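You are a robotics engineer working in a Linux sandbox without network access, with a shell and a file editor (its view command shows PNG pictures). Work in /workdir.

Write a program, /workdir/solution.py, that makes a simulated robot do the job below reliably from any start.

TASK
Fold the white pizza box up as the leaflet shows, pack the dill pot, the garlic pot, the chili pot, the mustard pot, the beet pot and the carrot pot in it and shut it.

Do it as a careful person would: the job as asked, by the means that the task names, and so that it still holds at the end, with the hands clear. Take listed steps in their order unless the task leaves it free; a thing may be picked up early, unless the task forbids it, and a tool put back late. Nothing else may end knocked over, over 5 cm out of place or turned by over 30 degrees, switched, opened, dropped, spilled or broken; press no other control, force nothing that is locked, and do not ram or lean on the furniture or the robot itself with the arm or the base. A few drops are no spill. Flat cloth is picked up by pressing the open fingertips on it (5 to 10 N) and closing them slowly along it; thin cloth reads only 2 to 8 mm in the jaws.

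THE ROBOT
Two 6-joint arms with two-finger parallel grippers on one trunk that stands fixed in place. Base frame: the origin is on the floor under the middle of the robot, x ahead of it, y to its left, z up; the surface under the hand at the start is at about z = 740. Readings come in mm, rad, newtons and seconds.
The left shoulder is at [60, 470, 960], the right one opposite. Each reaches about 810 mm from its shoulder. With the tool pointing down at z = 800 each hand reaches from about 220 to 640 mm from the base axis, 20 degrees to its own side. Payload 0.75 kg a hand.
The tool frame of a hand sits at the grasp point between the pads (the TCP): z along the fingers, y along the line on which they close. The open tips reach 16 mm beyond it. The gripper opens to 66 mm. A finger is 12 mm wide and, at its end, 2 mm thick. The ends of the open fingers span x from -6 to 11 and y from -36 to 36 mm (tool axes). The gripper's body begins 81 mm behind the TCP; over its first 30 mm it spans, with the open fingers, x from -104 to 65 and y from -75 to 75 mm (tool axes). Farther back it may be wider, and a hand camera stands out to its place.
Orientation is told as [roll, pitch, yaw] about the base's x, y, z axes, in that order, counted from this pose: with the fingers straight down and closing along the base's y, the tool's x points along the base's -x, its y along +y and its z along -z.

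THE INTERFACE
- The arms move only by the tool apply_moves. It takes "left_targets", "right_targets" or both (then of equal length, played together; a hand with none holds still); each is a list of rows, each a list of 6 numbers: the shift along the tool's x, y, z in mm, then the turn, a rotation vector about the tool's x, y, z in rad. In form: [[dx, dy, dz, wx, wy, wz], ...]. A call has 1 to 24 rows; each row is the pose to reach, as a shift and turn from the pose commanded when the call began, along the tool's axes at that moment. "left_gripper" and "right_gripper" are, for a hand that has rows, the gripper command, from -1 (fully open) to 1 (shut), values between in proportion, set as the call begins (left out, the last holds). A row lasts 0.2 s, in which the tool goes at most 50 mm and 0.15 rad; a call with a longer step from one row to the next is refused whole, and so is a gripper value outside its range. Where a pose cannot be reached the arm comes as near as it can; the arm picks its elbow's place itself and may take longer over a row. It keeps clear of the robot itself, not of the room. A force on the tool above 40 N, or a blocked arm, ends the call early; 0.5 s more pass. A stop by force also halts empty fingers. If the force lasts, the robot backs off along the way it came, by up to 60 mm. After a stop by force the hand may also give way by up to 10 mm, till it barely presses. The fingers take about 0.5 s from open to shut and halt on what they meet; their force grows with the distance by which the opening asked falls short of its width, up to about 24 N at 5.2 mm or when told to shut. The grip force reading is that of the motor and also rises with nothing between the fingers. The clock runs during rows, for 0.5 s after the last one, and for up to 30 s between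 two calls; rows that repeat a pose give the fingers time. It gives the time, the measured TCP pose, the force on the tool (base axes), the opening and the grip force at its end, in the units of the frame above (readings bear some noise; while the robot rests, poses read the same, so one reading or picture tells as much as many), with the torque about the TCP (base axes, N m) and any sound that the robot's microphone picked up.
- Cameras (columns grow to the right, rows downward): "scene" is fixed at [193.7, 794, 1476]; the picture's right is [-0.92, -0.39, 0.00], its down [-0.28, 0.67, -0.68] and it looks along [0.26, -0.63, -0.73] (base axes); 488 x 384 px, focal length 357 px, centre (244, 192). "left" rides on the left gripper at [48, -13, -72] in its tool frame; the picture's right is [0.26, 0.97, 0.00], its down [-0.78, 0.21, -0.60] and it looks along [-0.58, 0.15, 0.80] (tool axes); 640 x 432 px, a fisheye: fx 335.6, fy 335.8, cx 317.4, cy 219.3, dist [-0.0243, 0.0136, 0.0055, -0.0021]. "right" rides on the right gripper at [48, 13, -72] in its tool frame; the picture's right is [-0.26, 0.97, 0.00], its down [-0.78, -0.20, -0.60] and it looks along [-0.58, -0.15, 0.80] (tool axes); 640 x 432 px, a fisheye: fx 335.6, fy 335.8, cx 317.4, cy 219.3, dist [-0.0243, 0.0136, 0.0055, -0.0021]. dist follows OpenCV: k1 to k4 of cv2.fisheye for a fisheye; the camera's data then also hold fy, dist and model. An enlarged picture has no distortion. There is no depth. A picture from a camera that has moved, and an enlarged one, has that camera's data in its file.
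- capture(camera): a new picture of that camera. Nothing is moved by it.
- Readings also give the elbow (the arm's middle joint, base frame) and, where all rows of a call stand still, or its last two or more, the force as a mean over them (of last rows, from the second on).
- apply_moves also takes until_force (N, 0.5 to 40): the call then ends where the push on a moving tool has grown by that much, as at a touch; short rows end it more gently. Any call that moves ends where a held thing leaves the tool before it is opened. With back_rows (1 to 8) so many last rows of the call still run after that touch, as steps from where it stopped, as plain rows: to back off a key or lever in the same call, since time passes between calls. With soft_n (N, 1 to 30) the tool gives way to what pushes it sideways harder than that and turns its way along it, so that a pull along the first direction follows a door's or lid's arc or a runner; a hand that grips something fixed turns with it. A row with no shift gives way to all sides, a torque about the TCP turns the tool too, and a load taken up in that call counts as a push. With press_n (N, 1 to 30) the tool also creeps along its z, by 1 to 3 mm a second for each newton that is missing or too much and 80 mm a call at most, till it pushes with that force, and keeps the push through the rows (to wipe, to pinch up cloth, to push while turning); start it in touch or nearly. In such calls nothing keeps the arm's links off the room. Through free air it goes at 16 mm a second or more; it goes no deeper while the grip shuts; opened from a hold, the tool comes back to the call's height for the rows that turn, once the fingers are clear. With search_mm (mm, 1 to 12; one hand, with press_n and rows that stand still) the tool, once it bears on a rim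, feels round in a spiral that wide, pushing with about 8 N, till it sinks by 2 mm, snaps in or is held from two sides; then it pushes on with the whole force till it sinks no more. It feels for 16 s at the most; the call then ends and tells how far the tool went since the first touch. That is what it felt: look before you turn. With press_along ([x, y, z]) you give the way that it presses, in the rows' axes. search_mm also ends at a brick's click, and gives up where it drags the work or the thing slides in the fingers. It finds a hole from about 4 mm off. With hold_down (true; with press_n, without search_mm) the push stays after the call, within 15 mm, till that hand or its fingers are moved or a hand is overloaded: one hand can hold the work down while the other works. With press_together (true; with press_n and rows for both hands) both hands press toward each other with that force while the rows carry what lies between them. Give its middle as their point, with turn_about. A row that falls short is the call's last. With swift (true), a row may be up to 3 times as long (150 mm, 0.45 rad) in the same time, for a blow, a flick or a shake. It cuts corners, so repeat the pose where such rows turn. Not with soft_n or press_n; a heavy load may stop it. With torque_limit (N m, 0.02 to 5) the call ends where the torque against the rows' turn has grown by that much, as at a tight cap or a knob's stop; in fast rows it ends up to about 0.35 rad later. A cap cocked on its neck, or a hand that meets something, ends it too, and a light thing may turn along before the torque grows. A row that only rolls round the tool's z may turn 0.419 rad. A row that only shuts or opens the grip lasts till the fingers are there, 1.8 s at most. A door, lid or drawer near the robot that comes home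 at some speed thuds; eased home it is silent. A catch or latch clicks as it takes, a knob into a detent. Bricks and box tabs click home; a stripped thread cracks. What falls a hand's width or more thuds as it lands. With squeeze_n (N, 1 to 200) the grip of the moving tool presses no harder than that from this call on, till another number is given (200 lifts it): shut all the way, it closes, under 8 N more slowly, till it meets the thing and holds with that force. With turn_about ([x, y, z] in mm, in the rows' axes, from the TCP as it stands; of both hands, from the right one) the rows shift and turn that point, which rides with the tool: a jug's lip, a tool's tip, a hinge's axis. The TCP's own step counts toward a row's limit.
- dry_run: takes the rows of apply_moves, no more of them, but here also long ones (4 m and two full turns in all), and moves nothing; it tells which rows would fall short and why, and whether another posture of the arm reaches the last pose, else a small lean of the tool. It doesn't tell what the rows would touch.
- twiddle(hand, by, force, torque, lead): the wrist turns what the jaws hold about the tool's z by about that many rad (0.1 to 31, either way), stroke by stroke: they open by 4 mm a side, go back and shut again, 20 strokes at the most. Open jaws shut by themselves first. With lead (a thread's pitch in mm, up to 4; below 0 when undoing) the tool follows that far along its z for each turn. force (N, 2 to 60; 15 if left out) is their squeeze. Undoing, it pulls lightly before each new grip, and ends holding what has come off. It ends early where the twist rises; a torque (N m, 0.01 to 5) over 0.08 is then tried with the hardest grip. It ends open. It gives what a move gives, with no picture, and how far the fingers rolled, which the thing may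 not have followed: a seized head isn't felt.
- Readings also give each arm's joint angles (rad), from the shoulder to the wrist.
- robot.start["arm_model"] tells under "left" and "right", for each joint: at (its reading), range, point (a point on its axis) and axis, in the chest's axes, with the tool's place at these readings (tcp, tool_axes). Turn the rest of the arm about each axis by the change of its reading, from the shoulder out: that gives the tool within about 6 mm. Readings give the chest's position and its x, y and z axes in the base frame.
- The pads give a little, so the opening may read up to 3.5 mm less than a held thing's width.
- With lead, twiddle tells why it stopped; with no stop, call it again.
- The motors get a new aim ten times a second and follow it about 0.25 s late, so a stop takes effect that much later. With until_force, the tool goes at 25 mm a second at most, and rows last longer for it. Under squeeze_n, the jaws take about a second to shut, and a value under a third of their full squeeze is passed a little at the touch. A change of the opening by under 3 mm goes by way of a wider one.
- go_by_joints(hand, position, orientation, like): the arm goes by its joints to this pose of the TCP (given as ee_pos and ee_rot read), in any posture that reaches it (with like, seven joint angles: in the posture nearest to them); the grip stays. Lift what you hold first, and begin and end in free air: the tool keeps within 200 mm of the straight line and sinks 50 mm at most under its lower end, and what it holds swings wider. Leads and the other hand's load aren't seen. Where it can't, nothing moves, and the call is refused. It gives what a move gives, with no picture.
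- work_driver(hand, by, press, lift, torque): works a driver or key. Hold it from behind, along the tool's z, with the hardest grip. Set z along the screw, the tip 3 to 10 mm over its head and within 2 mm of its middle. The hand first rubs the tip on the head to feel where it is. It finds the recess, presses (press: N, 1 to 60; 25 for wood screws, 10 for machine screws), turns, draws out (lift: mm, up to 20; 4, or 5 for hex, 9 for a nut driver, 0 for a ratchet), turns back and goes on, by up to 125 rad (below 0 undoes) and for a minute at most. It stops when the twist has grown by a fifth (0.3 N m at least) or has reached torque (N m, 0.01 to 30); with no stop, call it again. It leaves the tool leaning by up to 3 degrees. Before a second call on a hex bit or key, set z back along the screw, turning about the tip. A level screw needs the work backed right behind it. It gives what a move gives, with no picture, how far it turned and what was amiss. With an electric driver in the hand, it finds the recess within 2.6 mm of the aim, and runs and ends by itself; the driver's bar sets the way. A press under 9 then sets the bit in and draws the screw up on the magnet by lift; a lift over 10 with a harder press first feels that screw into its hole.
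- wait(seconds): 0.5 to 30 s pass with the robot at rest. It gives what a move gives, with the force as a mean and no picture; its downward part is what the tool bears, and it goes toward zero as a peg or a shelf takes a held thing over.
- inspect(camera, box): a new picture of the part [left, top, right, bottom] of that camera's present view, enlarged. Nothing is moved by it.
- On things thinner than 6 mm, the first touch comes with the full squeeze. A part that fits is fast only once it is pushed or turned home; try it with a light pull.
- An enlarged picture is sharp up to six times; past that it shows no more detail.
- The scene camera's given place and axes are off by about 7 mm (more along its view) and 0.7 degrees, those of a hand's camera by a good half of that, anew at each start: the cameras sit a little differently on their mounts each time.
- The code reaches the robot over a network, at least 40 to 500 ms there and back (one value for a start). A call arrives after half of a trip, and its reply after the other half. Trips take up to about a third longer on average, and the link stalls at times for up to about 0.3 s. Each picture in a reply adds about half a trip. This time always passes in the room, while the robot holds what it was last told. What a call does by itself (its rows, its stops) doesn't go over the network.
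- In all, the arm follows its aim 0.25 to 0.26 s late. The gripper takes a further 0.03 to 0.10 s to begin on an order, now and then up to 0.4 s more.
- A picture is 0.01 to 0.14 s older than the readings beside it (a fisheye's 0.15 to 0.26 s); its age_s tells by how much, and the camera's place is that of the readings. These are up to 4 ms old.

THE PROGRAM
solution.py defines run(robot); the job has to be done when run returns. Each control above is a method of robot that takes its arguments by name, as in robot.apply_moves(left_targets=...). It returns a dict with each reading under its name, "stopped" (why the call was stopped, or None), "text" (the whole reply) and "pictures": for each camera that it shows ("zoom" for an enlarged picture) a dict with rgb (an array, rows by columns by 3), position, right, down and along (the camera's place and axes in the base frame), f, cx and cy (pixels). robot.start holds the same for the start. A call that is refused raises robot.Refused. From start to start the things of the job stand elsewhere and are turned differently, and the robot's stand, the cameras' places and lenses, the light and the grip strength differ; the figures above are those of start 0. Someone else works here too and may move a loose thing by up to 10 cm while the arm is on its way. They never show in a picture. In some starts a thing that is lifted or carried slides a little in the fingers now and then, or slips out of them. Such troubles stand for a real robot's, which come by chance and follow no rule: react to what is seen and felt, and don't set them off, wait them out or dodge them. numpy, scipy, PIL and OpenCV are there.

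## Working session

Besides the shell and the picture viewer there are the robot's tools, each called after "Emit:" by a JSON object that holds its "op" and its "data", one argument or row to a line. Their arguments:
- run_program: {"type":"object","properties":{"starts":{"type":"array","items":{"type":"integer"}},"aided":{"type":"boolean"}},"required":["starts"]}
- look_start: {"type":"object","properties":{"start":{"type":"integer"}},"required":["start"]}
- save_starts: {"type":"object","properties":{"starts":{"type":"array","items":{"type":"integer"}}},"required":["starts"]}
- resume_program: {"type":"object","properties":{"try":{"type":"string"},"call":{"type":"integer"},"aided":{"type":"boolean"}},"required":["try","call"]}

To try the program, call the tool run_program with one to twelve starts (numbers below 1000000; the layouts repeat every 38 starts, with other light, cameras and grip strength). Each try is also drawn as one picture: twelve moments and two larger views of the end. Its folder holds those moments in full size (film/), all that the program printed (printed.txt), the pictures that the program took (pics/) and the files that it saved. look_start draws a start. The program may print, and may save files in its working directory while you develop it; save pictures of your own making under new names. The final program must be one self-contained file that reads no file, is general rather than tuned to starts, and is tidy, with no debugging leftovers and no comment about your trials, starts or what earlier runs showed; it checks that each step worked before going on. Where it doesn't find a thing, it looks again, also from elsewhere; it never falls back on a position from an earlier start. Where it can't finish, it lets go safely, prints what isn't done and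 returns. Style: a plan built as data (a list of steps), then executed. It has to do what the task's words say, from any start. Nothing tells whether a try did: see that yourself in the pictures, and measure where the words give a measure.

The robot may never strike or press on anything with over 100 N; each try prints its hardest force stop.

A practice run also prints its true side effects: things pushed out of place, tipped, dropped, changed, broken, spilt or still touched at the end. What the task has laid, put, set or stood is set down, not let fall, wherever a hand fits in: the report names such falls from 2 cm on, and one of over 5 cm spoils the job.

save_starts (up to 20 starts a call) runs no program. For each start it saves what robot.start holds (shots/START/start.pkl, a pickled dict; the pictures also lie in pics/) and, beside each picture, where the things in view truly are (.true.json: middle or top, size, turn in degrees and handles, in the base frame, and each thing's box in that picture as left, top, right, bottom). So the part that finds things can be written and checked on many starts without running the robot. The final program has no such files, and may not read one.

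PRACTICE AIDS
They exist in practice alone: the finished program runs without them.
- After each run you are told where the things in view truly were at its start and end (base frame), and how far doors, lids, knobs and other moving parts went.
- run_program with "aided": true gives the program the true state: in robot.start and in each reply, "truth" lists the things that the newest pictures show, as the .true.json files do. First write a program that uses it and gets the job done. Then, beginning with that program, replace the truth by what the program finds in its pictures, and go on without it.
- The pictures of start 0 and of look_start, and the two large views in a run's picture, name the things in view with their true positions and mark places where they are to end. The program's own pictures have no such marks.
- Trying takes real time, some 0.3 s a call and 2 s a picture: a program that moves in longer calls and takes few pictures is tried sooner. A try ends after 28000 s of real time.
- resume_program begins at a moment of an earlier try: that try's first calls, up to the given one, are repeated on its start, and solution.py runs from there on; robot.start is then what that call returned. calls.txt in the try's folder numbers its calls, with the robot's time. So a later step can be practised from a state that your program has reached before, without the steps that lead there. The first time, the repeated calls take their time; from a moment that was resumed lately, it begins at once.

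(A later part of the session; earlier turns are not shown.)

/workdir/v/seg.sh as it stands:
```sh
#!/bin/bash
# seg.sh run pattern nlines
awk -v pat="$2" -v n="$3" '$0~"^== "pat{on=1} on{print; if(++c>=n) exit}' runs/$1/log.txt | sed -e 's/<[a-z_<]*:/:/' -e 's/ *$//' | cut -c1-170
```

```bash
cd /workdir; cat src/5_fold.py
```

```text
# ----------------------------------------------------------------------------------------------------------- folding

class Site:
    """A hinge at which the left hand works. Its x axis points across the hinge, toward the flap.

    The inner finger is planted on the card and holds it down while the outer finger works the flap. A pose is given
    by the inner fingertip, the lean that lifts the outer finger, the jaws' width and a swivel about the vertical.
    """

    STROKE = (((-13, 0, 3), -3, 66), ((-13, 0, 3), 44, 45), ((-40, 0, 3), 30, 20), ((-13, 0, 90), 0, 66))

    def __init__(self, bot, hinge, facing, moved=(), keys=STROKE, flips=(1, -1)):
        self.bot, self.arm, self.box = bot, bot.left, bot.box
        self.hinge, self.facing, self.moved, self.keys, self.flips = hinge, facing, moved, keys, flips
        self.down = self.outward = self.swivel = 0
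        self.spot = None
        self.home = self.box.centre.copy()
        self.choose_posture()

    def choose_posture(self):
        """Choose which finger is the inner one and how the tool tilts along the hinge."""
        self.origin, self.axes = self.box.at(*self.hinge), rot_z(self.box.yaw + self.facing)
        options = []
        for self.flip, self.tilt in product(self.flips, (0, 10, -10, 18, -18, 25, -25)):
            free = min(room('left', *self.pose(*key)) for key in self.keys)
            roll = abs(inverse('left', *self.pose(*self.keys[0]))[5]) if free > 0 else 0
            options.append((min(free, 1) - abs(self.tilt) / 40 - roll / 30, free, self.flip, self.tilt))
        _, self.free, self.flip, self.tilt = max(options)

    def look(self, height=215):
        self.bot.look(self.hinge, self.moved, bearing(-self.pose(*self.keys[0])[1][:, 0]), height)
        self.choose_posture()

    def pose(self, tip, lean, width, swivel=None):
        m = self.axes @ rot_z(self.swivel if swivel is None else swivel) @ rot_y(-lean) @ rot_x(self.tilt)
        across, along = self.flip * m[:, 0], -m[:, 2]
        R = np.c_[np.cross(across, along), across, along]
        corner = 2 * max(0, sin(lean)) + 5.5 * abs(sin(self.tilt))
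        return self.origin + self.axes @ vec(*tip) + corner * UP + m[:, 0] * width / 2 - R @ TIP, R

    def tip(self):
        return (self.arm.tip(-self.flip) - self.origin) @ self.axes

    def here(self, z=3):
        return vec(*self.tip()[:2], z)

    def lean(self):
        return np.degrees(np.arcsin(self.flip * self.arm.pose()[1][2, 1]))

    def holding(self):
        return self.arm.grip_force() > 5

    def press(self, tip, lean, width=None, rows=1, mode='track', again=True, pull=0, jaws=None, **options):
        """Move while the inner finger presses down."""
        pose = self.pose(tip, lean, self.arm.opening() if width is None else width)
        for _ in range(3):
            push = pull - self.down * UP - self.outward * self.axes[:, 0]
            stop = self.arm.go(*[pose] * rows, width=jaws, mode=mode, push=push, finger=-self.flip, **options)
            if not stop or not again:
                return stop
            mode = 'fresh'
            self.down *= .75 if 'force' in stop else 1
        return stop

    def regulate(self, force, gain=.4):
        """Bring the push toward the force wanted."""
        if not self.bot.last['stopped']:
            self.down += gain * (force - self.arm.pressing())
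        self.down = np.clip(self.down, force - 9, force + 6)

    def slide_jaws(self, lean, width, force, step=7):
        """Move the outer finger while the inner one stays planted."""
        start = self.arm.opening()
        if abs(width - start) < 3.2:  # the gripper would go there by way of a wider opening
            return
        for w in np.linspace(start, width, max(1, int(np.ceil(abs(width - start) / step))) + 1)[1:]:
            self.regulate(force, .3)
            self.press(self.spot, lean, w, jaws=w)

    def hover(self, tip, lean, width, z=80):
        self.arm.rise(min(z, 80))
        self.arm.swing(*self.pose((tip[0], tip[1], z), lean, width), width=width, squeeze_n=200)

    def plant(self, tip, lean, width, force=9):
        self.spot, self.down, self.outward = vec(*tip), 0, 0
        self.arm.to(self.pose(self.spot + 5 * UP, lean, width), step=15, width=width, squeeze_n=200)
        self.arm.go(self.pose(tip, lean, width), step=2)
        self.down = .45 * force
        self.press(tip, lean, width, mode='hold')
        if self.tip()[2] > 11:
            raise Trouble('the finger did not come down on the card')

    def leave(self, *way):
        """Lift off through poses given from the planted spot."""
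        self.down = 0
        self.arm.go(*[self.pose(self.spot + shift, lean, width) for shift, lean, width in way])

    def stroke(self, angle, inset, width):
        """Squeeze the flap's edge and lean, which breaks its crease.

        Returns True if the edge slid up the outer finger instead; the inner finger then stays planted.
        """
        arm = self.arm
        self.plant((-inset, 0, 3), -2.5, width)
        self.regulate(10)
        self.press((.5 - inset, 0, 3), -2.5, width - 6, 3, 'hold', jaws=width - 12, squeeze_n=7)
        width, tip = arm.opening(), self.here()
        self.down, self.outward = 18, 4
        arm.go(self.pose(tip, -4.4, width), self.pose(tip, -2.4, width), mode='track', finger=-self.flip,
               push=-self.down * UP - self.outward * self.axes[:, 0])
        self.outward = 7
        self.regulate(22)
        self.press(tip, -2.4, width, 3, 'hold', jaws=width - 20, squeeze_n=16)
        if angle > 14 and arm.opening() < width - 14:
            self.spot, self.down, self.outward = self.here(), min(self.down, 18), 0
            return True
        for lean in (4, 14, 24, 34, 44):
            self.regulate(22)
            if not self.press(self.here(), lean, again=False, turn=.06) and not self.holding():
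                break
        if self.holding():
            self.bot.wait(8)
        self.release()
        return False

    def release(self):
        """Open, draw the box back to where it lay and lift off."""
        back = self.spot + (self.home - self.box.centre) @ self.axes
        self.spot, self.down, self.outward, lean = self.here(), min(self.down, 8), 0, self.lean()
        self.press(self.spot, lean, mode='hold')
        self.slide_jaws(lean, 66, 9, 30)
        way = (back - self.here()) * [1, 1, 0]
        if norm(way) > 5:
            self.regulate(9)
            self.press(self.here() + way * min(1, 28 / norm(way)), lean, 66, mode='fresh', step=12,
                       pull=3 * self.axes @ way / norm(way))
        self.spot = self.here()
        self.leave(((0, 0, 12), lean, 66), ((8, 0, 55), 0, 66))

    def lift_flap(self, length):
        """Get the outer finger behind the flap, with the inner one planted at the hinge."""
        for _ in range(8):
            angle = self.box.total(*self.moved)
            width = min(66, length * cos(max(0, angle - 6)) + 18)
            self.hover((-13, 0), -3, width, 70)
            if angle > 38:
                self.plant((-10, 0, 3), -1, width, 25)
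                self.down = 18
                self.slide_jaws(0, width - 14, 18)
                return
            if self.stroke(angle, 13, width):
                return
            self.look()
        raise Trouble('the flap does not come up')

    def clamp(self, most):
        """Pinch the flap upright and lean it inward."""
        self.press(self.spot, -2, squeeze_n=200)
        if self.arm.opening() > 30:
            self.slide_jaws(-2, 26, 17, 10)
        self.press(self.spot, 8)
        self.slide_jaws(8, 3, 17, 10)
        self.press(self.spot, 8, 2, 2, 'hold', jaws=0)
        for lean in (.6 * most, most):
            self.regulate(16)
            self.press(self.spot, lean, 2, turn=.08)
        self.bot.wait(5)
        self.down = 12
        self.press(self.spot, 4, 2)
        self.slide_jaws(4, 50, 9, 25)
        self.leave(((0, 0, 5), 4, 50))

    def overbend(self, length, angle):
        """Bend the standing flap well past upright, so that it springs back only to about upright."""
        def width_for(inset):
            return (inset * sin(angle) + 1.5 + 1.5 * cos(angle)) / sin(angle - 28)

        inset = min(40, 59 - length * cos(self.box.total(*self.moved)))
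        self.hover((-inset, 0), 1, 66, 70)
        self.plant((-inset, 0, 3), 1, 66, 25)
        self.down = 20
        self.slide_jaws(3, inset + 12, 20, 12)
        self.press(self.spot, 28, turn=.08)
        self.slide_jaws(28, width_for(inset) + 6, 20)
        inset = -self.tip()[0]
        self.slide_jaws(28, width_for(inset) + 1, 20)
        self.bot.wait(15)
        self.down = 15
        self.slide_jaws(28, inset + 8, 14, 8)
        self.press(self.spot, 8)
        self.slide_jaws(8, 66, 8, 20)
        self.leave(((0, 0, 77), 8, 66))


Flap = namedtuple('Flap', 'hinge facing length hinges bend stands lean', defaults=(42,))
FLAPS = {'left side': Flap((-86.5, 0), 180, 47.9, ('left side',), 152, 80),
         'right side': Flap((86.5, 0), 0, 47.9, ('right side',), 152, 80),
         'inner wall': Flap((0, -144), -90, 47.5, ('wall top', 'inner wall'), 150, 76),
         'left lid wing': Flap((-82.3, 240), 180, 39.5, ('left lid wing',), 155, 87),
         'right lid wing': Flap((82.3, 240), 0, 39.5, ('right lid wing',), 155, 87),
         'lid flap': Flap((0, 311), 90, 42.3, ('lid flap',), 132, 60)}


def flap_site(bot, name):
    flap = FLAPS[name]
    return Site(bot, flap.hinge, flap.facing, flap.hinges)


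def stand_flap(bot, name):
    """Fold a flat flap up so that it stays up."""
    flap, site = FLAPS[name], flap_site(bot, name)
    site.look()
    if bot.box.total(*flap.hinges) < 56:
        site.lift_flap(flap.length)
        site.clamp(flap.lean)
        site.look()
    for more in (0, 5, 10):
        angle = bot.box.total(*flap.hinges)
        if not 50 < angle < flap.stands:
            break
        if settle_box(bot):
            site.look()
        site.overbend(flap.length, flap.bend + more)
        site.look()
    return bot.box.total(*flap.hinges) > flap.stands - 4


def work_pose(bot, reach=372, farthest=225, nearest=None):
    """Where both hands work well on a box that extends this far toward the lid's end."""
    y = min(max(bot.box.centre[1], nearest or bot.clear_from), bot.free_to - reach, farthest)
    x = np.interp(y, (105, 165, 225), (374, 403, 415))
    return vec(x, y, bot.box.centre[2]), np.interp(y, (105, 165), (-12, -6))


def drag_blank(bot, goal):
    """Press on the flat base and draw it along."""
    site = Site(bot, (0, 20), -90, keys=(((0, 0, 3), 3, 20),))
    site.hover((0, 0), 3, 20)
    site.plant((0, 0, 3), 3, 20)
    site.regulate(8)
    way = goal - bot.box.centre
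    site.press(site.spot + way @ site.axes, 3, 20, mode='fresh', step=12, pull=3 * way / norm(way))
    site.spot = site.here()
    site.leave(((0, 0, 77), 3, 20))
    bot.box.centre = goal
    bot.look()


def move_box(bot, goal, yaw):
    """Pinch a standing side wall and slide the box to a pose."""
    box, arm = bot.box, bot.left
    options = []
    for (name, m), along, heading, tilt in product(SIDES.items(), (0, -45, 45), (90, -90), (0, 12, -12, 24, -24)):
        if box.angle[name] > 60:
            held = vec(m * (86.5 + 24 * cos(box.angle[name])), along, 25)
            way = []
            for u in (0, .5, 1):
                turned = box.yaw + u * (yaw - box.yaw)
                R = tool(turned + heading, tilt)
                way.append((box.centre + u * (goal - box.centre) + rot_z(turned) @ held - R @ TIP, R))
            free = min(room('left', p + lift * UP, R) for p, R in way for lift in (0, 60))
            rolls = [inverse('left', *pose)[5] for pose in way] if free > 0 else [0]
            if np.ptp(rolls) < 3:
                options.append((min(free, 1) - abs(tilt) / 60 - abs(along) / 200 - abs(rolls[0]) / 30, way))
    way = max(options, key=lambda option: option[0])[1]
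    p, R = way[0]
    arm.rise(75)
    arm.swing(p + 55 * UP, R, width=44, squeeze_n=200)
    arm.to(way[0], step=15, within=1.5)
    arm.jaws(0, 4)
    if not 1 < arm.opening() < 8:
        raise Trouble('the side wall is not in the fingers')
    stop = arm.go(*[(p + UP, R) for p, R in way[1:]], step=12, turn=.06)
    if not stop:
        arm.to(way[-1], within=2, tries=1)
        box.centre, box.yaw = goal, yaw
    arm.jaws(30)
    bot.look(height=330 if box.total(*COVER) > 10 else 215)
    if norm(goal - box.centre) > 20 or abs(yaw - box.yaw) > 8:
        raise Trouble('the box did not follow the hand')


def settle_box(bot, *limits):
    """Bring the box to its work pose, once a side wall stands. Returns whether it was moved."""
    box, (goal, yaw) = bot.box, work_pose(bot, *limits)
    if max(box.angle[name] for name in SIDES) < 60 or (norm(goal - box.centre) < 17 and abs(yaw - box.yaw) < 6):
        return False
    move_box(bot, goal, yaw)
    return True


def raise_flap(bot, name):
    settle_box(bot)
    return stand_flap(bot, name)


def raise_side(bot):
    """Stand up the side wall that is easier to reach among those still down."""
    settle_box(bot)
    todo = [name for name in SIDES if name not in bot.finished]
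    name = max(todo, key=lambda n: min(flap_site(bot, n).free, 1.5) - abs(flap_site(bot, n).tilt) / 20)
    if flap_site(bot, name).free < .7 and len(todo) == 2:
        drag_blank(bot, work_pose(bot)[0])
    if stand_flap(bot, name):
        bot.finished.add(name)
    return name in bot.finished


# Each pass plants the inner finger, then sweeps the outer one round it behind the ear. Points count from the ear's
# hinge, along the unfolded ear and inward; the sweep is given as (angle of the ear, distance from its hinge).
EarPass = namedtuple('EarPass', 'below plant start sweep unwind seconds')
EAR_PASSES = [EarPass(36, (7, 48), (24, -15.8), ((0, 22), (18, 25), (38, 36), (58, 45), (75, 48)), 0, 8),
              EarPass(66, (-23, 23), (40, 5), ((55, 26), (80, 26), (105, 29), (127, 32)), -28, 8),
              EarPass(77, (-41, 27), (25, 25), ((90, 32), (112, 35), (128, 38), (139, 41)), -8, 15)]
# The back ears have to stay square, or the back wall jams under them.
SQUARE_PASS = EarPass(86, (-45, 16), (20, 22), ((90, 24), (112, 25), (130, 28), (143, 33), (150, 38)), 0, 15)


def ear_site(bot, side, end, ear_pass):
    """The site of a pass at an ear, where its finger is planted, and the swivel and width along its sweep."""
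    m, n = SIDES[f'{side} side'], 1 if end == 'back' else -1
    outer = [vec(*ear_pass.start, 0)] + [r * level(e) + 1.5 * level(e - 90) for e, r in ear_pass.sweep]
    sweep = [(m * n * bearing(d), min(66, norm(d))) for d in outer - vec(*ear_pass.plant, 0)]
    spot = vec(ear_pass.plant[0], m * n * ear_pass.plant[1], 3)
    keys = [(spot, 2, width, swivel) for swivel, width in sweep]
    return Site(bot, (m * 86.5, n * 88.2), 90 * n, (f'{side} {end} ear',), keys), spot, sweep


def fold_ear(bot, side, end):
    """Swing an ear in, past square, so that it stays in."""
< truncated lines 332-350 >
...pot, lean, turn=.08)
            site.regulate(19)
            site.press(spot, lean, width, 2, jaws=width)
        bot.wait(ear_pass.seconds)
        site.slide_jaws(5, 26, 14, 20)
        site.swivel += ear_pass.unwind * np.sign(spot[1])
        site.press(spot, 4, 26)
        site.slide_jaws(3, 56, 9, 15)
        site.leave(((0, 0, 77), 3, 56))
        site.look()
    return bot.box.angle[name] > passes[-1].below - 4


def straighten_sides(bot):
    """Push the side walls upright again where they have sagged outward."""
    bot.look((0, -30), tuple(SIDES), height=240)
    for name in SIDES:
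        if bot.box.angle[name] < 83:
            site = flap_site(bot, name)
            site.hover((-22, 0), 2, 66, 75)
            site.plant((-22, 0, 3), 2, 66, 20)
            site.down = 12
            site.slide_jaws(9, 22, 12, 15)
            bot.wait(3)
            site.slide_jaws(5, 56, 9, 20)
            site.leave(((0, 0, 75), 5, 56))
            site.look()


def on_inner_wall(box, r):
    """A point on the inner wall's outer face, r from its hinge, in the front wall's site."""
    a, b, c = np.cumsum([box.angle[name] for name in FRONT])
    return 1.5 * UP + 47.9 * rising(a) + 6.8 * rising(b) + r * rising(c) + 1.5 * rising(c - 90)


def prop_front(site, angle):
    """Plant the inner finger on the base and push the front wall up to this angle with the outer one."""
    box, arm = site.box, site.arm
    for _ in range(6):
        ridge, edge = on_inner_wall(box, 0)[0], on_inner_wall(box, 47)[0]
        if box.angle['front wall'] > 38:
            x = max(ridge - 61, min(ridge + edge - 66, -28) / 2)
            site.hover((x, 0), -2.5, 66, 100)
            arm.go(site.pose((x, 0, 12), -2.5, 66), step=15)
            site.plant((x, 0, 3), 0, 66, 25)
            site.down = 16
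            break
        inset = min(14, 63 - max(ridge + 1, edge - 5))
        site.hover((8 - inset, 0), -2.5, 66, 95)
        arm.go(site.pose((8 - inset, 0, 45), -2.5, 66), site.pose((-inset, 0, 12), -2.5, 66), step=15)
        if site.stroke(box.angle['front wall'], inset, 66):
            break
        arm.rise(95)
        site.look()
    else:
        raise Trouble('the front wall does not come up')
    site.press(site.spot, -2, squeeze_n=200)
    width = 32.4 + .73 * (90 - angle) - .819 * site.spot[0]
    site.slide_jaws(-2, min(width, arm.opening()), 16)
    site.press(site.spot, 40, turn=.08)
    site.slide_jaws(40, width, 16)


def raise_front(bot):
    """Fold the front wall up against the ears."""
    settle_box(bot)
    site = Site(bot, (0, -91.7), -90, FRONT)
    site.look()
    prop_front(site, 96)
    bot.wait(10)
    site.slide_jaws(40, 66, 9, 12)
    site.leave(((-45, 0, 55), 40, 66), ((-25, 0, 100), 10, 66))
    site.look()
    return bot.box.angle['front wall'] > 42


class Hold:
    """The right hand's shut fingertips, which press on the box and keep it still while the left hand works."""

    def __init__(self, bot, poses, force, left_poses, card=None):
        """Take the pose that is freest and keeps farthest from the left hand and from the card."""
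        self.arm, self.push = bot.right, 0
        left = np.concatenate([balls('left', *pose, 50) for pose in left_poses])
        options = []
        for p, R in poses:
            if room('right', p, R) > .1 and min(room('right', p + 45 * UP, R), room('right', *self.above(p, R))) > .25:
                q = inverse('right', p, R)
                aim = forward('right', q + strain('right', q, -force * UP))[:2]
                margins = [room('right', p, R), room('right', *aim) + .3]
                if min(margins) > 0:
                    body = balls('right', p, R)
                    margins.append((min(gap(left, body), gap(left, balls('right', *aim)) + 10) - 8) / 24)
                    margins.append(2 if card is None else (gap(card, body) + 2) / 10)
                    options.append((min(margins) + np.minimum(margins, 2).mean() / 5, p, R))
        if not options:
            raise Trouble('the right hand cannot reach the box')
        self.pose = p, R = max(options, key=lambda option: option[0])[1:]
        self.arm.swing(*self.above(p, R), width=0, squeeze_n=200)
        self.arm.to((p + 45 * UP, R), (p + 16 * UP, R), step=20, within=1.2, tries=3)
        self.arm.go((p + 3 * UP, R), step=3)

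    @staticmethod
    def above(p, R):
        return p + 60 * UP - 40 * R[:, 2], R

    @classmethod
    def on_front(cls, bot, places, height, force, left_poses):
        """The fingers lie nearly level across the top of the front wall."""
        box, poses = bot.box, []
        for x, turn, (tilt, spin) in product(places, range(-40, 1, 10), ((62, 60), (56, 90), (62, -60), (62, 120))):
            R = tool(box.yaw + 90 + turn, tilt, spin)
            poses.append((box.at(x, -78, height) - R @ TIP, R))
        return cls(bot, poses, force, left_poses)

    @classmethod
    def on_base(cls, bot, force, left_poses, card):
        box, poses = bot.box, []
        for y, turn, tilt, spin in product((-26, -34), (-30, -15, 0), (18, 24, 30, 36), (0, 90, 135, 180, -135, -90)):
            R = tool(box.yaw + 90 + turn, tilt, spin)
            poses.append((box.at(-35, y, 3) - R @ TIP, R))
        return cls(bot, poses, force, left_poses, card)

    def press(self, force):
        """Bring the downward push to about this force."""
        for _ in range(5):
            missing = force - self.arm.pressing()
            if self.push and abs(missing) < 3.5:
                return
            self.push = np.clip(self.push + np.clip(.75 * missing, -15, 9), 2, force + 4)
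            if self.arm.go(self.pose, mode='hold', push=-self.push * UP):
                self.push *= .7
                self.arm.go(self.pose, push=-self.push * UP)
                return
            if self.arm.pose()[0][2] < self.pose[0][2] - 14:
                self.leave()
                raise Trouble('the right hand has missed the box')

    def leave(self, *way):
        """Ease off and draw back; `way` gives steps as (up, back along the fingers)."""
        self.arm.go(self.pose, mode='hold')
        p, R = self.arm.pose()
        way = way or ((12, 0), (45, 0))
        if self.arm.go(*[(p + up * UP - back * R[:, 2], R) for up, back in way], self.above(p, R), step=20):
            self.arm.go(self.above(p, R), step=20)
        self.arm.park()


# The inner fingertip (x, z), the lean and the jaws' width: out from under the inner wall and onto it; then round it.
ROLL_OVER = [(-18, 10, 40, 66), (-40, 10, 25, 66), (-57, 14, 0, 66), (-58, 94, 0, 66)]
ROLL_DOWN = [(-30, 90, 0, 48), (-30, 50, 0, 44), (-33, 37, 0, 40)]
ROLL_PINCH = [(-33, 30, 0, 35), (-31, 24, 0, 31), (-27, 19, 0, 26), (-22, 15, 0, 21), (-18, 13, 0, 15), (-13, 12, 0, 10)]


ROLLED = {'front wall': 90, 'wall top': 82, 'inner wall': 98, 'left front ear': 90, 'right front ear': 90}


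def front_locked(bot):
    """Whether the tabs have clicked and the front wall stays upright; loose card would spring back."""
    locked = abs(bot.box.angle['front wall'] - 90) < 7 and (bot.clicks > 0 or bot.retries > 1)
    bot.fixed = ROLLED if locked else {}
    bot.box.angle.update(bot.fixed)
    return locked


def roll_front(bot):
    """Roll the inner wall over the ears and press its tabs home."""
    if front_locked(bot):
        return True
    settle_box(bot)
    straighten_sides(bot)
    box, arm = bot.box, bot.left
    keys = [((x, 0, z), lean, width) for x, z, lean, width in ROLL_OVER + ROLL_DOWN[::2] + ROLL_PINCH[-1:]]
    site = Site(bot, (48, -91.7), -90, FRONT, keys + [((-20, 0, 100), -3, 66)], flips=(-1,))
    site.look()
    prop_front(site, 84)
    box.angle['front wall'], bot.clicks = 86, 0
    hold = Hold.on_front(bot, (-64, -52), 55, 28, [site.pose(*key) for key in keys])
    hold.press(16)
    site.slide_jaws(40, 66, 9, 15)
    arm.go(*[site.pose((x, 0, z), lean, width) for x, z, lean, width in ROLL_OVER], step=15)
    for x, z, lean, width in ROLL_DOWN:
        arm.go(site.pose((x, 0, z), lean, width), step=6, width=width)
    hold.press(12)
    for x, z, lean, width in ROLL_PINCH:
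        site.down = 7
        site.press((x, 0, z), lean, width, 2, jaws=width)
        if site.tip()[2] > z + 18:
            raise Trouble('the inner wall does not fold down')
    arm.jaws(0)
    if not 6 < arm.opening() < 13:
        raise Trouble('the inner wall is not in the fingers')
    for force, width in ((24, 9), (31, 9), (31, 13), (31, 0), (12, 14), (33, 14), (33, 0), (33, 10), (33, 13)):
        if bot.clicks:
            break
        hold.press(force)
        arm.jaws(width, squeeze_n=16)
    if bot.clicks:
        arm.jaws(14)
        hold.press(32)
        bot.wait(8)
    box.angle.update(ROLLED)
    hold.leave()
    width = 30 if bot.clicks else 66
    site.spot = site.here(site.tip()[2])
    arm.go(*[site.pose(site.spot + [-.7 * (width - 15), 0, 2], 0, width)] * 3, width=width, squeeze_n=200)
    site.leave(((-.7 * (width - 15), 0, 90), 0, width))
    site.look()
    return front_locked(bot)


LID_BEND = 124


class Lid(Site):
    """The back wall and the lid, which swing about the back wall's hinge from 0 (flat) to 180 (shut)."""

    RAISING = ((220, 0, 15), 0, 3), ((165, 0, 30), -20, 66), ((108, 0, 200), 50, 3), ((-145, 0, 195), -20, 66)
    SHUTTING = ((60, 0, 190), -20, 66), ((-145, 0, 195), -20, 66), ((-167, 0, 59), 32, 37), ((-175, 0, 55), -10, 24)

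    def __init__(self, bot, keys, across=0):
        super().__init__(bot, (across, 91.6), 90, COVER, keys)

    def angle(self):
        back, lid = self.box.angle['back wall'], self.box.total(*COVER)
        x, _, z = 48.5 * rising(back) + 171 * rising(lid)
        return lid if back > 80 else np.degrees(np.arctan2(z, x))

    def look(self, height=370):
        self.bot.left.rise(height - 110)
        heading = bearing(-self.pose(*self.keys[0])[1][:, 0])
        pic = self.bot.look((0, 110 if self.angle() < 150 else 0), COVER, heading, height)
        self.choose_posture()
        return pic

    def is_shut(self):
        """Look at the lid. While a pot shows, it has sprung open, whatever its outline suggests."""
        pic = self.look()
        if self.angle() > 150 and any(in_box(self.box, p) for p in find_pots(pic, self.box).values()):
            self.box.angle.update({'back wall': 46, 'lid': 46, 'lid flap': 74})
            self.look()
            return False
        return self.box.total(*COVER) > 175

    @staticmethod
    def corner(angle):
        """Where the lid meets its flap."""
        return 1.5 * UP + 48.5 * rising(min(angle, 90)) + 171 * rising(angle)

    def pinching(self, angle):
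        """The pose that holds the lid by its flap."""
        lean = max(0, angle - 7)
        return self.pose(self.corner(angle) + 13 * rising(lean + 90) - [1, 0, 0], lean, 2)

    def pushing(self, angle, lean=-20, width=66, away=0):
        """The pose with the outer finger behind the lid, just short of the corner."""
        along = max(angle, 70)
        tip = self.corner(angle) - np.interp(angle, (70, 120), (22, 30)) * rising(along) + (1.5 + away) * rising(along - 90)
        tip[2] = max(tip[2], 4)
        return self.pose(tip - width * rising(lean), lean, width)

    def push_to(self, end):
        """Come down behind the lid and swing it forward."""
        start = min(self.angle(), 85)
        p, R = self.pushing(start, away=8)
        self.arm.swing(p - 70 * R[:, 2], R, width=66, squeeze_n=200)
        self.arm.to((p, R), step=15, within=2, tries=2)
        if self.arm.go(*[self.pushing(a) for a in np.arange(start, end, 5)], self.pushing(end), step=12):
            raise Trouble('the lid does not swing')

    def push_through(self, keys):
        for angle, lean, width in keys:
            if self.arm.go(*[self.pushing(angle, lean, width)] * 2, step=6, width=width):
                raise Trouble('the lid does not go down')


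def raise_lid(bot):
    """Break the back wall's and the lid's creases, so that the lid stands open."""
    settle_box(bot, 350, 150)
    box, arm, lid = bot.box, bot.left, Lid(bot, Lid.RAISING)
    if box.total(*COVER) < 4:
        bot.look(FLAPS['lid flap'].hinge)
        lid.choose_posture()
    card = box.bent(COVER, (90, LID_BEND - 90)).balls()
    hold = Hold.on_base(bot, 22, [lid.pinching(58), lid.pushing(LID_BEND)], card)
    hold.press(22)
    if box.total(*COVER) < 4:
        lid.hover((208, 0), 0, 30, 75)
        arm.to(lid.pose(lid.corner(0) + [-13, 0, 13], 0, 30), step=15)
        arm.go(*[lid.pinching(0)] * 3, width=0)
        if not 1 < arm.opening() < 7:
            raise Trouble('the lid flap is not in the fingers')
        if arm.go(*[lid.pinching(a) for a in range(4, 59, 6)], step=15):
            raise Trouble('the lid does not lift')
        bot.wait(6)
        arm.go(*[lid.pinching(a) for a in (50, 42, 34, 28)], step=15)
        arm.jaws(40)
        p, R = arm.pose()
        arm.go((p - 55 * R[:, 2], R), width=66)
        box.angle.update({'back wall': 16, 'lid': 0})
        lid.look()
    lid.push_to(LID_BEND)
    bot.wait(20)
    arm.go(*[lid.pushing(a) for a in range(LID_BEND - 5, 49, -5)], step=12)
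    p, R = arm.pose()
    arm.go((p - 70 * R[:, 2], R), step=12)
    box.angle.update({'back wall': 42, 'lid': 15})
    hold.leave()
    lid.look()
    return box.angle['back wall'] > 25


# The lid's angle, the lean and the jaws' width. The outer finger brings the lid down; the inner one tucks its flap in.
SHUT_DOWN = [(138, -14, 66), (145, -7, 66), (152, 0, 66), (162, 12, 66)]
SHUT_TUCK = [(161, 16, 56), (161, 22, 44), (161, 34, 32), (165, 35, 32), (168.5, 37, 32), (169.5, 10, 42), (169.5, -10, 44)]


def shut_lid(bot):
    """Swing the lid down, tuck its flaps inside the walls and press it home."""
    arm, lid, hold = bot.left, Lid(bot, Lid.SHUTTING, 35), None
    if lid.is_shut():
        return True
    if lid.angle() < 140:  # else the lid is already in the way of the right hand
        if settle_box(bot, 300, 225, 205):
            lid.look()
        hold = Hold.on_front(bot, (-77 + 3 * bot.retries,), 50, 16, [lid.pushing(*key) for key in SHUT_DOWN + SHUT_TUCK])
        hold.press(16)
    lid.push_to(130)
    lid.push_through(SHUT_DOWN + SHUT_TUCK)
    if hold:
        hold.leave((4, 6), (8, 30))
    for _ in range(3):
        arm.go(lid.pushing(173, -10, 44), step=6)
        if arm.tip(lid.flip)[2] < lid.origin[2] + 75:
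            break
        lid.push_through(SHUT_DOWN[-1:] + SHUT_TUCK)
    else:
        raise Trouble('the lid flap does not go inside the front wall')
    arm.go(*[lid.pushing(angle, -10, 44) for angle in (177, 180)], step=6)
    arm.go(*[lid.pushing(180, -10, 44)] * 2, mode='hold', push=-8 * UP, finger=lid.flip)
    bot.wait(20)
    p, R = arm.pose()
    for z in (3, 8, 16, 30, 60, 120):
        arm.go((p + z * UP, R), step=6)
    bot.box.angle.update({'back wall': 88, 'lid': 93, 'lid flap': 88})
    if not lid.is_shut():
        return False
    bot.wait(20)
    return lid.is_shut()
```

```bash
cd /workdir; for s in 45 72 59 75; do echo "=== $s"; grep -n "SABOTAGE\|Trouble\|Not yet\|END\|not yet" runs/060_start$s/log.txt | cut -c1-200; done; for s in 43 46 50 51 53 58 66 69; do echo "=== $s"; grep -n "END" runs/060_start$s/log.txt | cut -c1-260;  v/seg.sh 060_start$s "shut the lid" 60 | grep push_through | head -12 | tail -8; done
```

```text
=== 45
1818:SABOTAGE
1865:END 1818 t=3069 real 2264 fw=89 wt=88 iw=91 bw=88 l=94 lf=86 ls=90 lfe=90 lbe=90 llw=94 rs=90 rfe=90 rbe=90 rlw=91
=== 72
1612:SABOTAGE
1651:END 1602 t=2840 real 2110 fw=89 wt=91 iw=89 bw=88 l=95 lf=85 ls=90 lfe=90 lbe=89 llw=91 rs=90 rfe=90 rbe=89 rlw=90
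=== 59
1487:>> Trouble (pack the six pots): the chili pot is not in the fingers
1764:SABOTAGE
1803:END 1755 t=3441 real 2480 fw=89 wt=89 iw=90 bw=88 l=95 lf=85 ls=90 lfe=90 lbe=89 llw=93 rs=90 rfe=90 rbe=90 rlw=90
=== 75
1901:SABOTAGE
1919:SABOTAGE
1952:>> Not yet done: shut the lid
1975:SABOTAGE
2015:>> Not yet done: shut the lid
2051:SABOTAGE
2098:>> Not yet done: shut the lid
2194:>> Not yet done: shut the lid
2197:END 2137 t=4246 real 3158 fw=89 wt=86 iw=93 bw=40 l=49 lf=-35 ls=90 lfe=90 lbe=89 llw=75 rs=91 rfe=90 rbe=89 rlw=90
=== 43
1677:END 1630 t=2815 real 2112 fw=89 wt=88 iw=91 bw=88 l=95 lf=85 ls=90 lfe=90 lbe=90 llw=92 rs=90 rfe=90 rbe=90 rlw=91
1599 push_through: A -196 -1 80 B -131 -1 94 ph 12 w 66/0 F 4 3 1 | 42 60 73 93 91 89 89 89 90 90 | -1 -2 -1
1600 push_through: A -187 -0 83 B -133 0 98 ph 16 w 56/0 F 4 4 0 | 42 70 73 93 91 89 89 89 90 90 | -1 -2 -1
1601 push_through: A -176 1 82 B -135 1 98 ph 22 w 44/0 F 2 3 1 | 42 72 83 93 91 89 89 89 90 90 | -1 -2 -1
1602 push_through: A -164 3 81 B -139 3 98 ph 34 w 30/1 F 2 4 2 | 42 76 100 93 91 89 89 89 90 90 | -0 -2 -0
1603 push_through: A -167 3 70 B -140 3 89 ph 35 w 32/1 F 4 5 0 | 42 79 99 93 91 89 89 89 90 90 | -0 -2 -0
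1604 push_through: A -168 3 61 B -142 3 80 ph 37 w 32/1 F 2 4 2 | 42 82 98 93 91 89 89 89 90 90 | -0 -2 -0
1605 push_through: A -180 2 69 B -138 2 76 ph 10 w 42/2 F -2 -3 2 | 42 83 92 92 91 89 89 89 90 90 | -0 -2 -0
1606 push_through: A -182 1 84 B -138 1 76 ph -10 w 45/0 F -1 -2 2 | 42 83 93 92 91 89 89 89 90 90 | -0 -2 -0
=== 46
1651:END 1603 t=3105 real 2261 fw=89 wt=88 iw=91 bw=88 l=95 lf=85 ls=90 lfe=90 lbe=89 llw=90 rs=90 rfe=90 rbe=89 rlw=92
1572 push_through: A -194 -3 82 B -130 -2 96 ph 12 w 66/0 F 4 3 1 | 42 61 74 91 93 89 89 89 90 90 | -1 -1 -0
1573 push_through: A -186 -1 82 B -132 -0 98 ph 16 w 56/0 F 3 4 0 | 42 70 73 91 93 89 89 89 90 90 | -1 -1 -0
1574 push_through: A -175 -0 82 B -134 -0 98 ph 22 w 44/0 F 3 3 1 | 42 74 84 91 93 89 89 89 90 90 | -1 -1 -0
1575 push_through: A -165 3 81 B -138 3 98 ph 33 w 32/1 F 2 4 1 | 42 76 102 91 93 89 89 89 90 90 | -1 -1 -0
1576 push_through: A -166 1 71 B -139 1 90 ph 35 w 32/1 F 2 4 1 | 42 79 104 90 93 89 89 89 90 90 | -1 -1 -0
1577 push_through: A -168 1 61 B -142 1 81 ph 37 w 32/1 F 3 4 2 | 42 82 102 90 93 89 89 89 90 90 | -1 -1 -0
1578 push_through: A -180 1 71 B -139 1 78 ph 10 w 42/1 F -2 -2 4 | 42 82 92 90 93 89 89 89 90 90 | -1 -1 0
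1579 push_through: A -181 1 86 B -138 1 78 ph -10 w 44/1 F -1 -2 1 | 42 81 94 90 93 89 89 89 90 90 | -1 -1 0
=== 50
1737:END 1689 t=3178 real 2336 fw=89 wt=88 iw=91 bw=88 l=94 lf=86 ls=90 lfe=90 lbe=89 llw=92 rs=90 rfe=90 rbe=90 rlw=88
1658 push_through: A -195 -1 79 B -131 -1 93 ph 12 w 66/0 F 3 3 1 | 42 72 73 93 87 89 89 90 90 89 | -1 -1 0
1659 push_through: A -187 0 80 B -133 1 96 ph 16 w 56/0 F 3 4 1 | 42 71 73 93 87 89 89 90 90 89 | -1 -1 0
1660 push_through: A -176 2 79 B -135 2 96 ph 22 w 44/0 F 3 4 0 | 42 74 83 93 87 89 89 90 90 89 | -1 -1 0
1661 push_through: A -164 4 79 B -137 4 97 ph 34 w 32/0 F 2 5 0 | 42 77 100 93 87 89 89 90 90 89 | 1 1 1
1662 push_through: A -165 2 69 B -139 2 87 ph 35 w 32/1 F 1 3 1 | 42 80 100 93 87 89 89 90 90 89 | 1 1 1
1663 push_through: A -167 2 59 B -141 2 79 ph 37 w 32/0 F 4 5 1 | 42 83 99 93 87 89 89 90 90 89 | 1 1 1
1664 push_through: A -178 0 67 B -136 0 75 ph 10 w 42/0 F -4 -5 -1 | 42 84 91 93 88 89 89 90 90 89 | 1 1 1
1665 push_through: A -181 -0 82 B -138 -0 75 ph -10 w 44/0 F -2 -4 -1 | 42 84 91 93 88 89 89 90 90 89 | 1 1 1
=== 51
1733:END 1683 t=3008 real 2225 fw=89 wt=89 iw=90 bw=88 l=95 lf=85 ls=90 lfe=90 lbe=89 llw=90 rs=90 rfe=90 rbe=89 rlw=92
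1652 push_through: A -196 -1 80 B -132 -1 94 ph 12 w 66/0 F 4 4 0 | 42 72 73 90 92 89 89 90 90 90 | -1 1 -0
1653 push_through: A -187 0 81 B -133 -0 96 ph 16 w 56/0 F 4 4 1 | 42 71 73 90 92 89 89 90 90 90 | -1 1 -0
1654 push_through: A -175 0 79 B -135 0 96 ph 22 w 44/0 F 3 4 1 | 42 73 83 90 92 89 89 90 90 90 | -1 1 -0
1655 push_through: A -165 3 78 B -139 3 96 ph 34 w 32/0 F -0 3 2 | 42 77 101 90 92 89 89 90 90 90 | -1 1 -0
1656 push_through: A -166 2 67 B -140 2 86 ph 35 w 33/1 F -0 2 1 | 42 81 100 90 92 89 89 90 90 90 | -0 1 -0
1657 push_through: A -167 2 60 B -141 2 79 ph 37 w 32/0 F 3 4 2 | 42 83 101 90 92 89 89 90 90 90 | -0 1 -0
1658 push_through: A -179 1 68 B -138 1 76 ph 10 w 42/1 F -3 -3 1 | 42 84 101 90 92 89 89 90 90 90 | -0 1 -0
1659 push_through: A -180 -1 82 B -137 -1 75 ph -10 w 44/1 F -1 -3 0 | 42 84 101 90 92 89 89 90 90 90 | -0 1 -0
=== 53
1927:END 1875 t=3260 real 2442 fw=89 wt=86 iw=93 bw=88 l=95 lf=85 ls=90 lfe=90 lbe=89 llw=92 rs=90 rfe=90 rbe=90 rlw=88
1845 push_through: A -196 0 81 B -131 0 95 ph 12 w 66/1 F 3 3 0 | 42 71 62 92 87 89 89 90 90 90 | -1 1 -0
1846 push_through: A -187 1 82 B -133 1 98 ph 16 w 56/0 F 3 2 1 | 42 71 66 92 87 89 89 90 90 90 | -1 1 -0
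1847 push_through: A -176 2 82 B -135 2 98 ph 22 w 44/0 F 2 3 2 | 42 76 76 92 87 89 89 90 90 90 | -1 1 -0
1848 push_through: A -167 5 80 B -140 5 98 ph 34 w 32/1 F 1 3 1 | 42 76 97 92 87 89 89 90 90 90 | -1 1 -0
1849 push_through: A -168 4 69 B -140 4 89 ph 35 w 35/4 F 0 2 2 | 42 80 95 92 87 89 89 90 90 90 | -1 1 -0
1850 push_through: A -166 1 60 B -140 1 80 ph 37 w 32/0 F 0 0 1 | 42 83 99 92 87 89 89 90 90 90 | 2 4 1
1851 push_through: A -180 -1 70 B -138 -0 77 ph 10 w 43/0 F -3 -3 1 | 42 83 99 92 87 89 89 90 90 90 | 2 4 1
1852 push_through: A -180 -0 85 B -137 -0 77 ph -10 w 44/0 F -2 -5 0 | 42 83 99 92 87 89 89 90 90 90 | 2 4 1
=== 58
1805:END 1758 t=3170 real 2341 fw=89 wt=88 iw=92 bw=88 l=95 lf=85 ls=90 lfe=90 lbe=89 llw=91 rs=90 rfe=90 rbe=90 rlw=88
1727 push_through: A -197 -0 80 B -132 -0 94 ph 12 w 66/1 F 3 3 1 | 42 71 73 91 88 90 89 88 90 90 | 0 -2 0
1728 push_through: A -187 1 81 B -133 1 96 ph 16 w 56/0 F 3 5 2 | 42 71 73 91 88 90 89 88 90 90 | 0 -2 0
1729 push_through: A -176 2 80 B -135 2 97 ph 22 w 44/0 F 3 3 0 | 42 73 83 91 88 90 89 88 90 90 | 0 -2 0
1730 push_through: A -165 4 79 B -139 4 97 ph 34 w 32/1 F 2 4 1 | 42 77 100 91 88 90 89 88 90 90 | 0 -2 0
1731 push_through: A -166 3 70 B -140 3 89 ph 35 w 32/0 F -1 0 1 | 42 79 102 91 88 90 89 88 90 90 | 0 -2 0
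1732 push_through: A -168 3 60 B -142 3 79 ph 37 w 32/1 F 4 4 0 | 42 82 101 91 88 90 89 88 90 90 | 1 -2 0
1733 push_through: A -179 1 65 B -137 1 72 ph 10 w 42/0 F -3 -3 -1 | 42 85 91 91 88 90 89 88 90 90 | 1 -2 0
1734 push_through: A -182 1 81 B -138 2 74 ph -10 w 44/0 F -2 -4 -1 | 42 85 91 91 88 90 89 88 90 90 | 1 -2 0
=== 66
1721:END 1678 t=2828 real 2073 fw=89 wt=87 iw=92 bw=88 l=94 lf=85 ls=90 lfe=90 lbe=90 llw=90 rs=90 rfe=90 rbe=90 rlw=91
1647 push_through: A -195 -1 80 B -131 -0 94 ph 12 w 66/0 F 3 3 0 | 43 71 73 91 91 89 89 90 90 90 | -0 -1 -0
1648 push_through: A -187 0 82 B -133 1 97 ph 16 w 56/0 F 3 3 0 | 43 70 73 91 91 89 89 90 90 90 | -0 -1 -0
1649 push_through: A -175 1 80 B -134 1 97 ph 22 w 44/0 F 2 3 1 | 43 74 83 91 91 89 89 90 90 90 | -0 -1 -0
1650 push_through: A -164 4 80 B -139 3 96 ph 33 w 30/0 F 0 4 -0 | 43 77 104 91 91 89 89 90 90 90 | -0 -1 -0
1651 push_through: A -165 3 70 B -140 3 88 ph 35 w 31/2 F -0 3 1 | 43 80 106 90 91 89 89 90 90 90 | -0 -1 -0
1652 push_through: A -168 3 59 B -140 3 81 ph 37 w 35/0 F 0 2 0 | 43 82 101 90 91 89 89 90 90 90 | -0 -1 -0
1653 push_through: A -180 1 67 B -138 1 75 ph 10 w 42/1 F -3 -3 0 | 43 84 92 90 91 89 89 90 90 90 | -0 -1 -0
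1654 push_through: A -181 1 81 B -137 1 74 ph -10 w 44/0 F -3 -4 -0 | 43 84 91 90 91 89 89 90 90 90 | -0 -1 -0
=== 69
2120:END 2062 t=3541 real 2726 fw=89 wt=88 iw=91 bw=51 l=56 lf=5 ls=89 lfe=90 lbe=89 llw=92 rs=89 rfe=90 rbe=88 rlw=88
1919 push_through: A -188 -0 84 B -134 -0 99 ph 16 w 56/1 F 4 2 -0 | 28 71 65 92 87 89 89 84 88 90 | 1 -1 0
1920 push_through: A -176 0 83 B -135 0 99 ph 22 w 44/0 F 2 3 1 | 28 75 74 92 87 89 89 84 88 90 | 1 -1 0
1921 push_through: A -166 4 82 B -140 4 100 ph 34 w 32/0 F 1 3 1 | 28 76 94 92 87 89 89 84 88 90 | 1 -1 0
1922 push_through: A -168 3 72 B -141 3 91 ph 35 w 32/1 F 2 3 2 | 28 79 96 92 87 89 89 84 88 90 | 1 -1 0
1923 push_through: A -169 3 63 B -143 2 82 ph 37 w 32/1 F 3 3 1 | 28 82 95 92 87 89 89 84 88 90 | 1 -1 0
1924 push_through: A -181 2 76 B -138 2 83 ph 10 w 43/2 F -0 1 7 | 28 80 90 92 87 89 89 84 88 90 | 1 -1 0
1925 push_through: A -184 2 92 B -140 2 84 ph -10 w 45/0 F 0 0 7 | 28 77 94 92 87 89 89 84 88 90 | 1 -1 0
1932 push_through: A -198 1 83 B -134 1 97 ph 12 w 65/0 F 4 3 0 | 28 81 88 92 87 89 89 84 88 89 | 2 -4 1
```

```bash
cd /workdir; cat dbg.py; cat v/seg.sh; ls runs/060_start69/film runs/060_start69 | head -40
```

```text
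# ===== dev hooks =====
import sys,os,pickle,traceback,time
np.set_printoptions(precision=1,suppress=True,linewidth=200)
class D: T={}; n=0; off=None; site=None; bot=None; S=0; fresh=set(); t0=0
def LOG(*a): print(*a,file=D.log); D.log.flush()
class Proxy:
    def __init__(s,r): s.r=r; s.start=r.start; s.Refused=r.Refused; s.upd(r.start)
    def upd(s,r):
        for t in r.get('truth') or []: D.T[t['name'].replace('white pizza box','').strip() or 'box']=t
        D.clock=r.get('clock',getattr(D,'clock',0))
    def __getattr__(s,k):
        def f(**kw):
            r=getattr(s.r,k)(**kw); D.n+=1; s.upd(r)
            if k=='capture': D.fresh={t['name'] for t in r.get('truth') or []}
            elif D.bot: D.bot.last=r; line(k,kw,r)
            return r
        return f
def tpose():
    b=D.T['box']; c=vec(*b['centre']); P=[(vec(0,0,0),c)]
    for n,q in (('left side',(-86.5,0)),('right side',(86.5,0)),('front wall',(0,-91.7)),('back wall',(0,91.6))):
        if n in D.T:
            w=vec(*D.T[n]['pivot'])
            if norm((c+rot_z(b['yaw'])@vec(*q,0)-w)[:2])<2.2: P.append((vec(*q,0),w))
    m=np.array([p[0] for p in P]); w=np.array([p[1] for p in P]); mm=m-m.mean(0); ww=w-w.mean(0); y0=np.radians(b['yaw']); k=4000
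    yaw=np.degrees(np.arctan2((mm[:,0]*ww[:,1]-mm[:,1]*ww[:,0]).sum()+k*np.sin(y0),(mm[:,:2]*ww[:,:2]).sum()+k*np.cos(y0)))
    c=w.mean(0)-rot_z(yaw)@m.mean(0); c[2]=TABLE; return c,yaw
def cal(p):
    t,d=D.off or (vec(0,0,0),0); return rot_z(d)@vec(p[0],p[1],TABLE)+t
def truebox():
    c,y=tpose(); b=Box(cal(c),y+(D.off[1] if D.off else 0))
    for n in HINGES:
        if n in D.T: b.angle[n]=D.T[n]['now']
    return b
AB=lambda n:''.join(w[0] for w in n.split())
def angs(b): return ' '.join(f'{AB(n)}={a:.0f}' for n,a in b.angle.items() if abs(a)>.9)
def line(k,kw,r):
    f=sys._getframe(2); st=[]
    while f and f.f_code.co_name!='attempt':
        if f.f_code.co_name not in('send','go','<genexpr>','move'): st.append(f.f_code.co_name)
        f=f.f_back
    a=D.bot.right if 'right_targets' in kw or kw.get('hand')=='right' else D.bot.left; rr=lambda v:' '.join('%.0f'%x for x in v)
    txt=' | '.join(l for l in r['text'].split('\n') if l and not l.startswith(('left_','right_','chest','clock','left joints','right joints','stops so'))).replace('the commanded pose is now the measured one','').replace('(the readings are from after the stop)','').replace('approached as far as the arm can','')[:130]
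    s=D.site; tb=truebox() if 'box' in D.T else None; F=a.value('contact_force'); out=f"{D.n} {'<'.join(st[:3])}: "
    if s is not None and 'carry' not in st and 'view' not in st and 'move_box' not in st:
        out+=(f"A {rr(s.tip())} B {rr((a.tip(s.flip)-s.origin)@s.axes)} ph {s.lean():.0f}" if a.side=='left' else f"R {rr((a.tip()-s.origin)@s.axes)}")+f" w {a.opening():.0f}/{a.grip_force():.0f} F {rr(F@s.axes)}"
        if tb:
            names=list(s.moved)[:3]+(['left front ear','right front ear','left side','right side'] if 'roll_front' in st else ['lid flap','left lid wing','right lid wing','left side','right side','left back ear','right back ear','front wall'] if isinstance(s,Lid) else [])
            out+=f" | {rr([tb.angle[n] for n in names])} | {rr(((tb.at(*s.hinge)-s.origin)@s.axes)[:2])} {(tb.yaw+s.facing-bearing(s.axes[:,0])+180)%360-180:.0f} {D.T['box']['tilt'] or ''}"
    else: out+=f"{a.side[0]} {rr(a.tip()-TABLE*UP)} w {a.opening():.0f}/{a.grip_force():.0f} F {rr(F)}"
    LOG(out,('!! '+txt) if txt else '')
_si=Site.look
def _sl(s,*a): D.site=s; return _si(s,*a)
Site.look=_sl
_hv=Site.hover
def _h(s,*a):
    if D.site is not s or getattr(D,'post',0)!=(s.flip,s.tilt): D.post=(s.flip,s.tilt); LOG('site',s.moved[:1],s.flip,s.tilt,'%.2f'%s.free)
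    D.site=s; return _hv(s,*a)
Site.hover=_h
_ll=Lid.look
def _l2(s,*a): D.site=s; return _ll(s,*a)
Lid.look=_l2
_ap=Arm.picture
def _p(s):
    pic=_ap(s); pic.n=D.n; pic.side=s.side; return pic
Arm.picture=_p
def dump(kind,pics,**k):
    with open('samples.pkl','ab') as f: pickle.dump(dict(kind=kind,pics=[(getattr(p,'n',0),getattr(p,'side',''),p.p,p.R) for p in pics],**k),f)
st_=lambda b:(b.centre.copy(),b.yaw,dict(b.angle))
_cal=Arm.calibrate
def _c(s,views,box,mv):
    _cal(s,views,box,mv); LOG('cal',s.side,len(views),np.degrees(s.offsets),box.centre,'%.1f'%box.yaw,s.info*10)
    if mv and 'box' in D.T: c,y=tpose(); D.off=(box.centre-rot_z(box.yaw-y)@c,box.yaw-y); LOG('truth',c,y)
Arm.calibrate=_c
_fb,_tr,_fp,_fr=find_blank,track,find_pots,free_run
def find_blank(pic):
    b=_fb(pic); t=truebox() if 'box' in D.T else None; LOG('blank',b and (b.centre,b.yaw),t and (t.centre,t.yaw)); return b
def track(box,pics,moved,pivot):
    t=truebox() if 'box' in D.T else None; prior=st_(box); t0=time.process_time(); g,sure=_tr(box,pics,moved,pivot); at=box.local(pivot)
    dump('track',pics,prior=prior,moved=tuple(moved),pivot=pivot,truth=t and st_(t),got=st_(g),ok=sure,step=D.step)
    ok=sure>=1-.12*(len(pics)-1)
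    LOG(f'{D.n} TRACK',len(pics),'%.2f'%sure,'ok' if ok else 'no',','.join(map(AB,moved)),g.centre[:2],'%.1f'%g.yaw,angs(g),'' if not t else f"ERR {(t.local(g.at(*at))-at)[:2]} {g.yaw-t.yaw:.1f} "+' '.join(f'{AB(n)}{g.angle[n]-t.angle[n]:+.0f}' for n in HINGES if abs(g.angle[n]-t.angle[n])>3.5),'%.1fs'%(time.process_time()-t0))
    return g,sure
def find_pots(pic,box):
    got=_fp(pic,box); t={n:cal(D.T[n]['centre'])+UP*(3 if D.T[n]['foot_top_z'][0]>741.5 else 0) for n in POTS if n in D.fresh}
    dump('pots',[pic],truth=t,box=st_(box),got=got)
    LOG(f'{D.n} POTS',' '.join(f'{n[:4]}{p[:2].round()}'+(f'e{norm((p-t[n])[:2]):.0f}' if n in t else '') for n,p in got.items()))
    return got
def free_run(pic,box):
    got=_fr(pic,box); dump('free',[pic],box=st_(box),got=got); LOG('free',got); return got
_at=attempt
def attempt(bot,step):
    D.bot=bot; D.step=step.text; D.site=None; LOG('==',step.text,D.n,'t=%.0f'%D.clock,'real %.0f'%(time.time()-D.t0)); return _at(bot,step)
_run=run
def run(robot):
    D.S=int(os.getcwd().split('start')[-1]); D.log=open('log.txt','w'); D.t0=time.time(); vary(D.S); so=sys.stdout
    class Tee:
        def write(s,t): so.write(t); D.log.write('>> '+t if t.strip() else t)
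        def flush(s): pass
    sys.stdout=Tee()
    try: _run(Proxy(robot))
    except Exception: traceback.print_exc(file=D.log); so.write('EXC '+traceback.format_exc()[-300:])
    if 'box' in D.T: LOG('END',D.n,'t=%.0f'%D.clock,'real %.0f'%(time.time()-D.t0),angs(truebox()))
    sys.stdout=so; D.log.flush()
#!/bin/bash
# seg.sh run pattern nlines
awk -v pat="$2" -v n="$3" '$0~"^== "pat{on=1} on{print; if(++c>=n) exit}' runs/$1/log.txt | sed -e 's/<[a-z_<]*:/:/' -e 's/ *$//' | cut -c1-170
runs/060_start69:
calls.txt
film
film.png
log.txt
pics
printed.txt
samples.pkl
solution.py

runs/060_start69/film:
00_0s.png
01_80s.png
02_172s.png
03_345s.png
04_670s.png
05_916s.png
06_1145s.png
07_1573s.png
08_2145s.png
09_2661s.png
10_3107s.png
11_3541s.png
```

```bash
cd /workdir; grep -n "^==\|^>>" runs/060_start69/log.txt | cut -c1-150; v/seg.sh 060_start69 "raise the back" 60; ls runs/060_start69/pics | tail -42 | head -30
```

```text
1:== find the blank 0 t=0 real 0
17:== measure the room on the table 18 t=28 real 26
22:== calibrate the right hand 22 t=40 real 32
33:== move pots out of the way 35 t=64 real 49
47:== fold up one side wall 48 t=97 real 66
200:== fold up the other side wall 198 t=322 real 223
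333:== fold in the right front ear 328 t=525 real 364
479:== fold in the left front ear 469 t=747 real 529
636:== fold in the right back ear 620 t=987 real 720
737:== fold in the left back ear 717 t=1142 real 837
825:== crease the inner wall 801 t=1268 real 937
1009:== fold up the front wall 982 t=1552 real 1155
1092:== roll the inner wall over until its tabs click 1063 t=1686 real 1262
1187:== fold up the right lid wing 1155 t=1826 real 1371
1349:== fold up the left lid wing 1315 t=2089 real 1575
1484:== fold up the lid flap 1448 t=2280 real 1734
1563:== fold up the back wall and the lid 1525 t=2398 real 1829
1636:== pack the six pots 1596 t=2565 real 1968
1746:>> Trouble (pack the six pots): the beet pot is not in the fingers
1944:== shut the lid 1893 t=3146 real 2374
2009:>> Trouble (shut the lid): the lid flap does not go inside the front wall
2063:>> Trouble (shut the lid): the box cannot be made out
2098:>> Trouble (shut the lid): the box cannot be made out
2116:>> Trouble (shut the lid): the box cannot be made out
2119:>> Not done: shut the lid
565_left.json
565_left.png
568_left.json
568_left.png
599_left.json
599_left.png
622_left.json
622_left.png
647_left.json
647_left.png
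674_left.json
674_left.png
685_left.json
685_left.png
688_left.json
688_left.png
717_left.json
717_left.png
745_left.json
745_left.png
773_left.json
773_left.png
777_left.json
777_left.png
802_left.json
802_left.png
831_left.json
831_left.png
859_left.json
859_left.png
```

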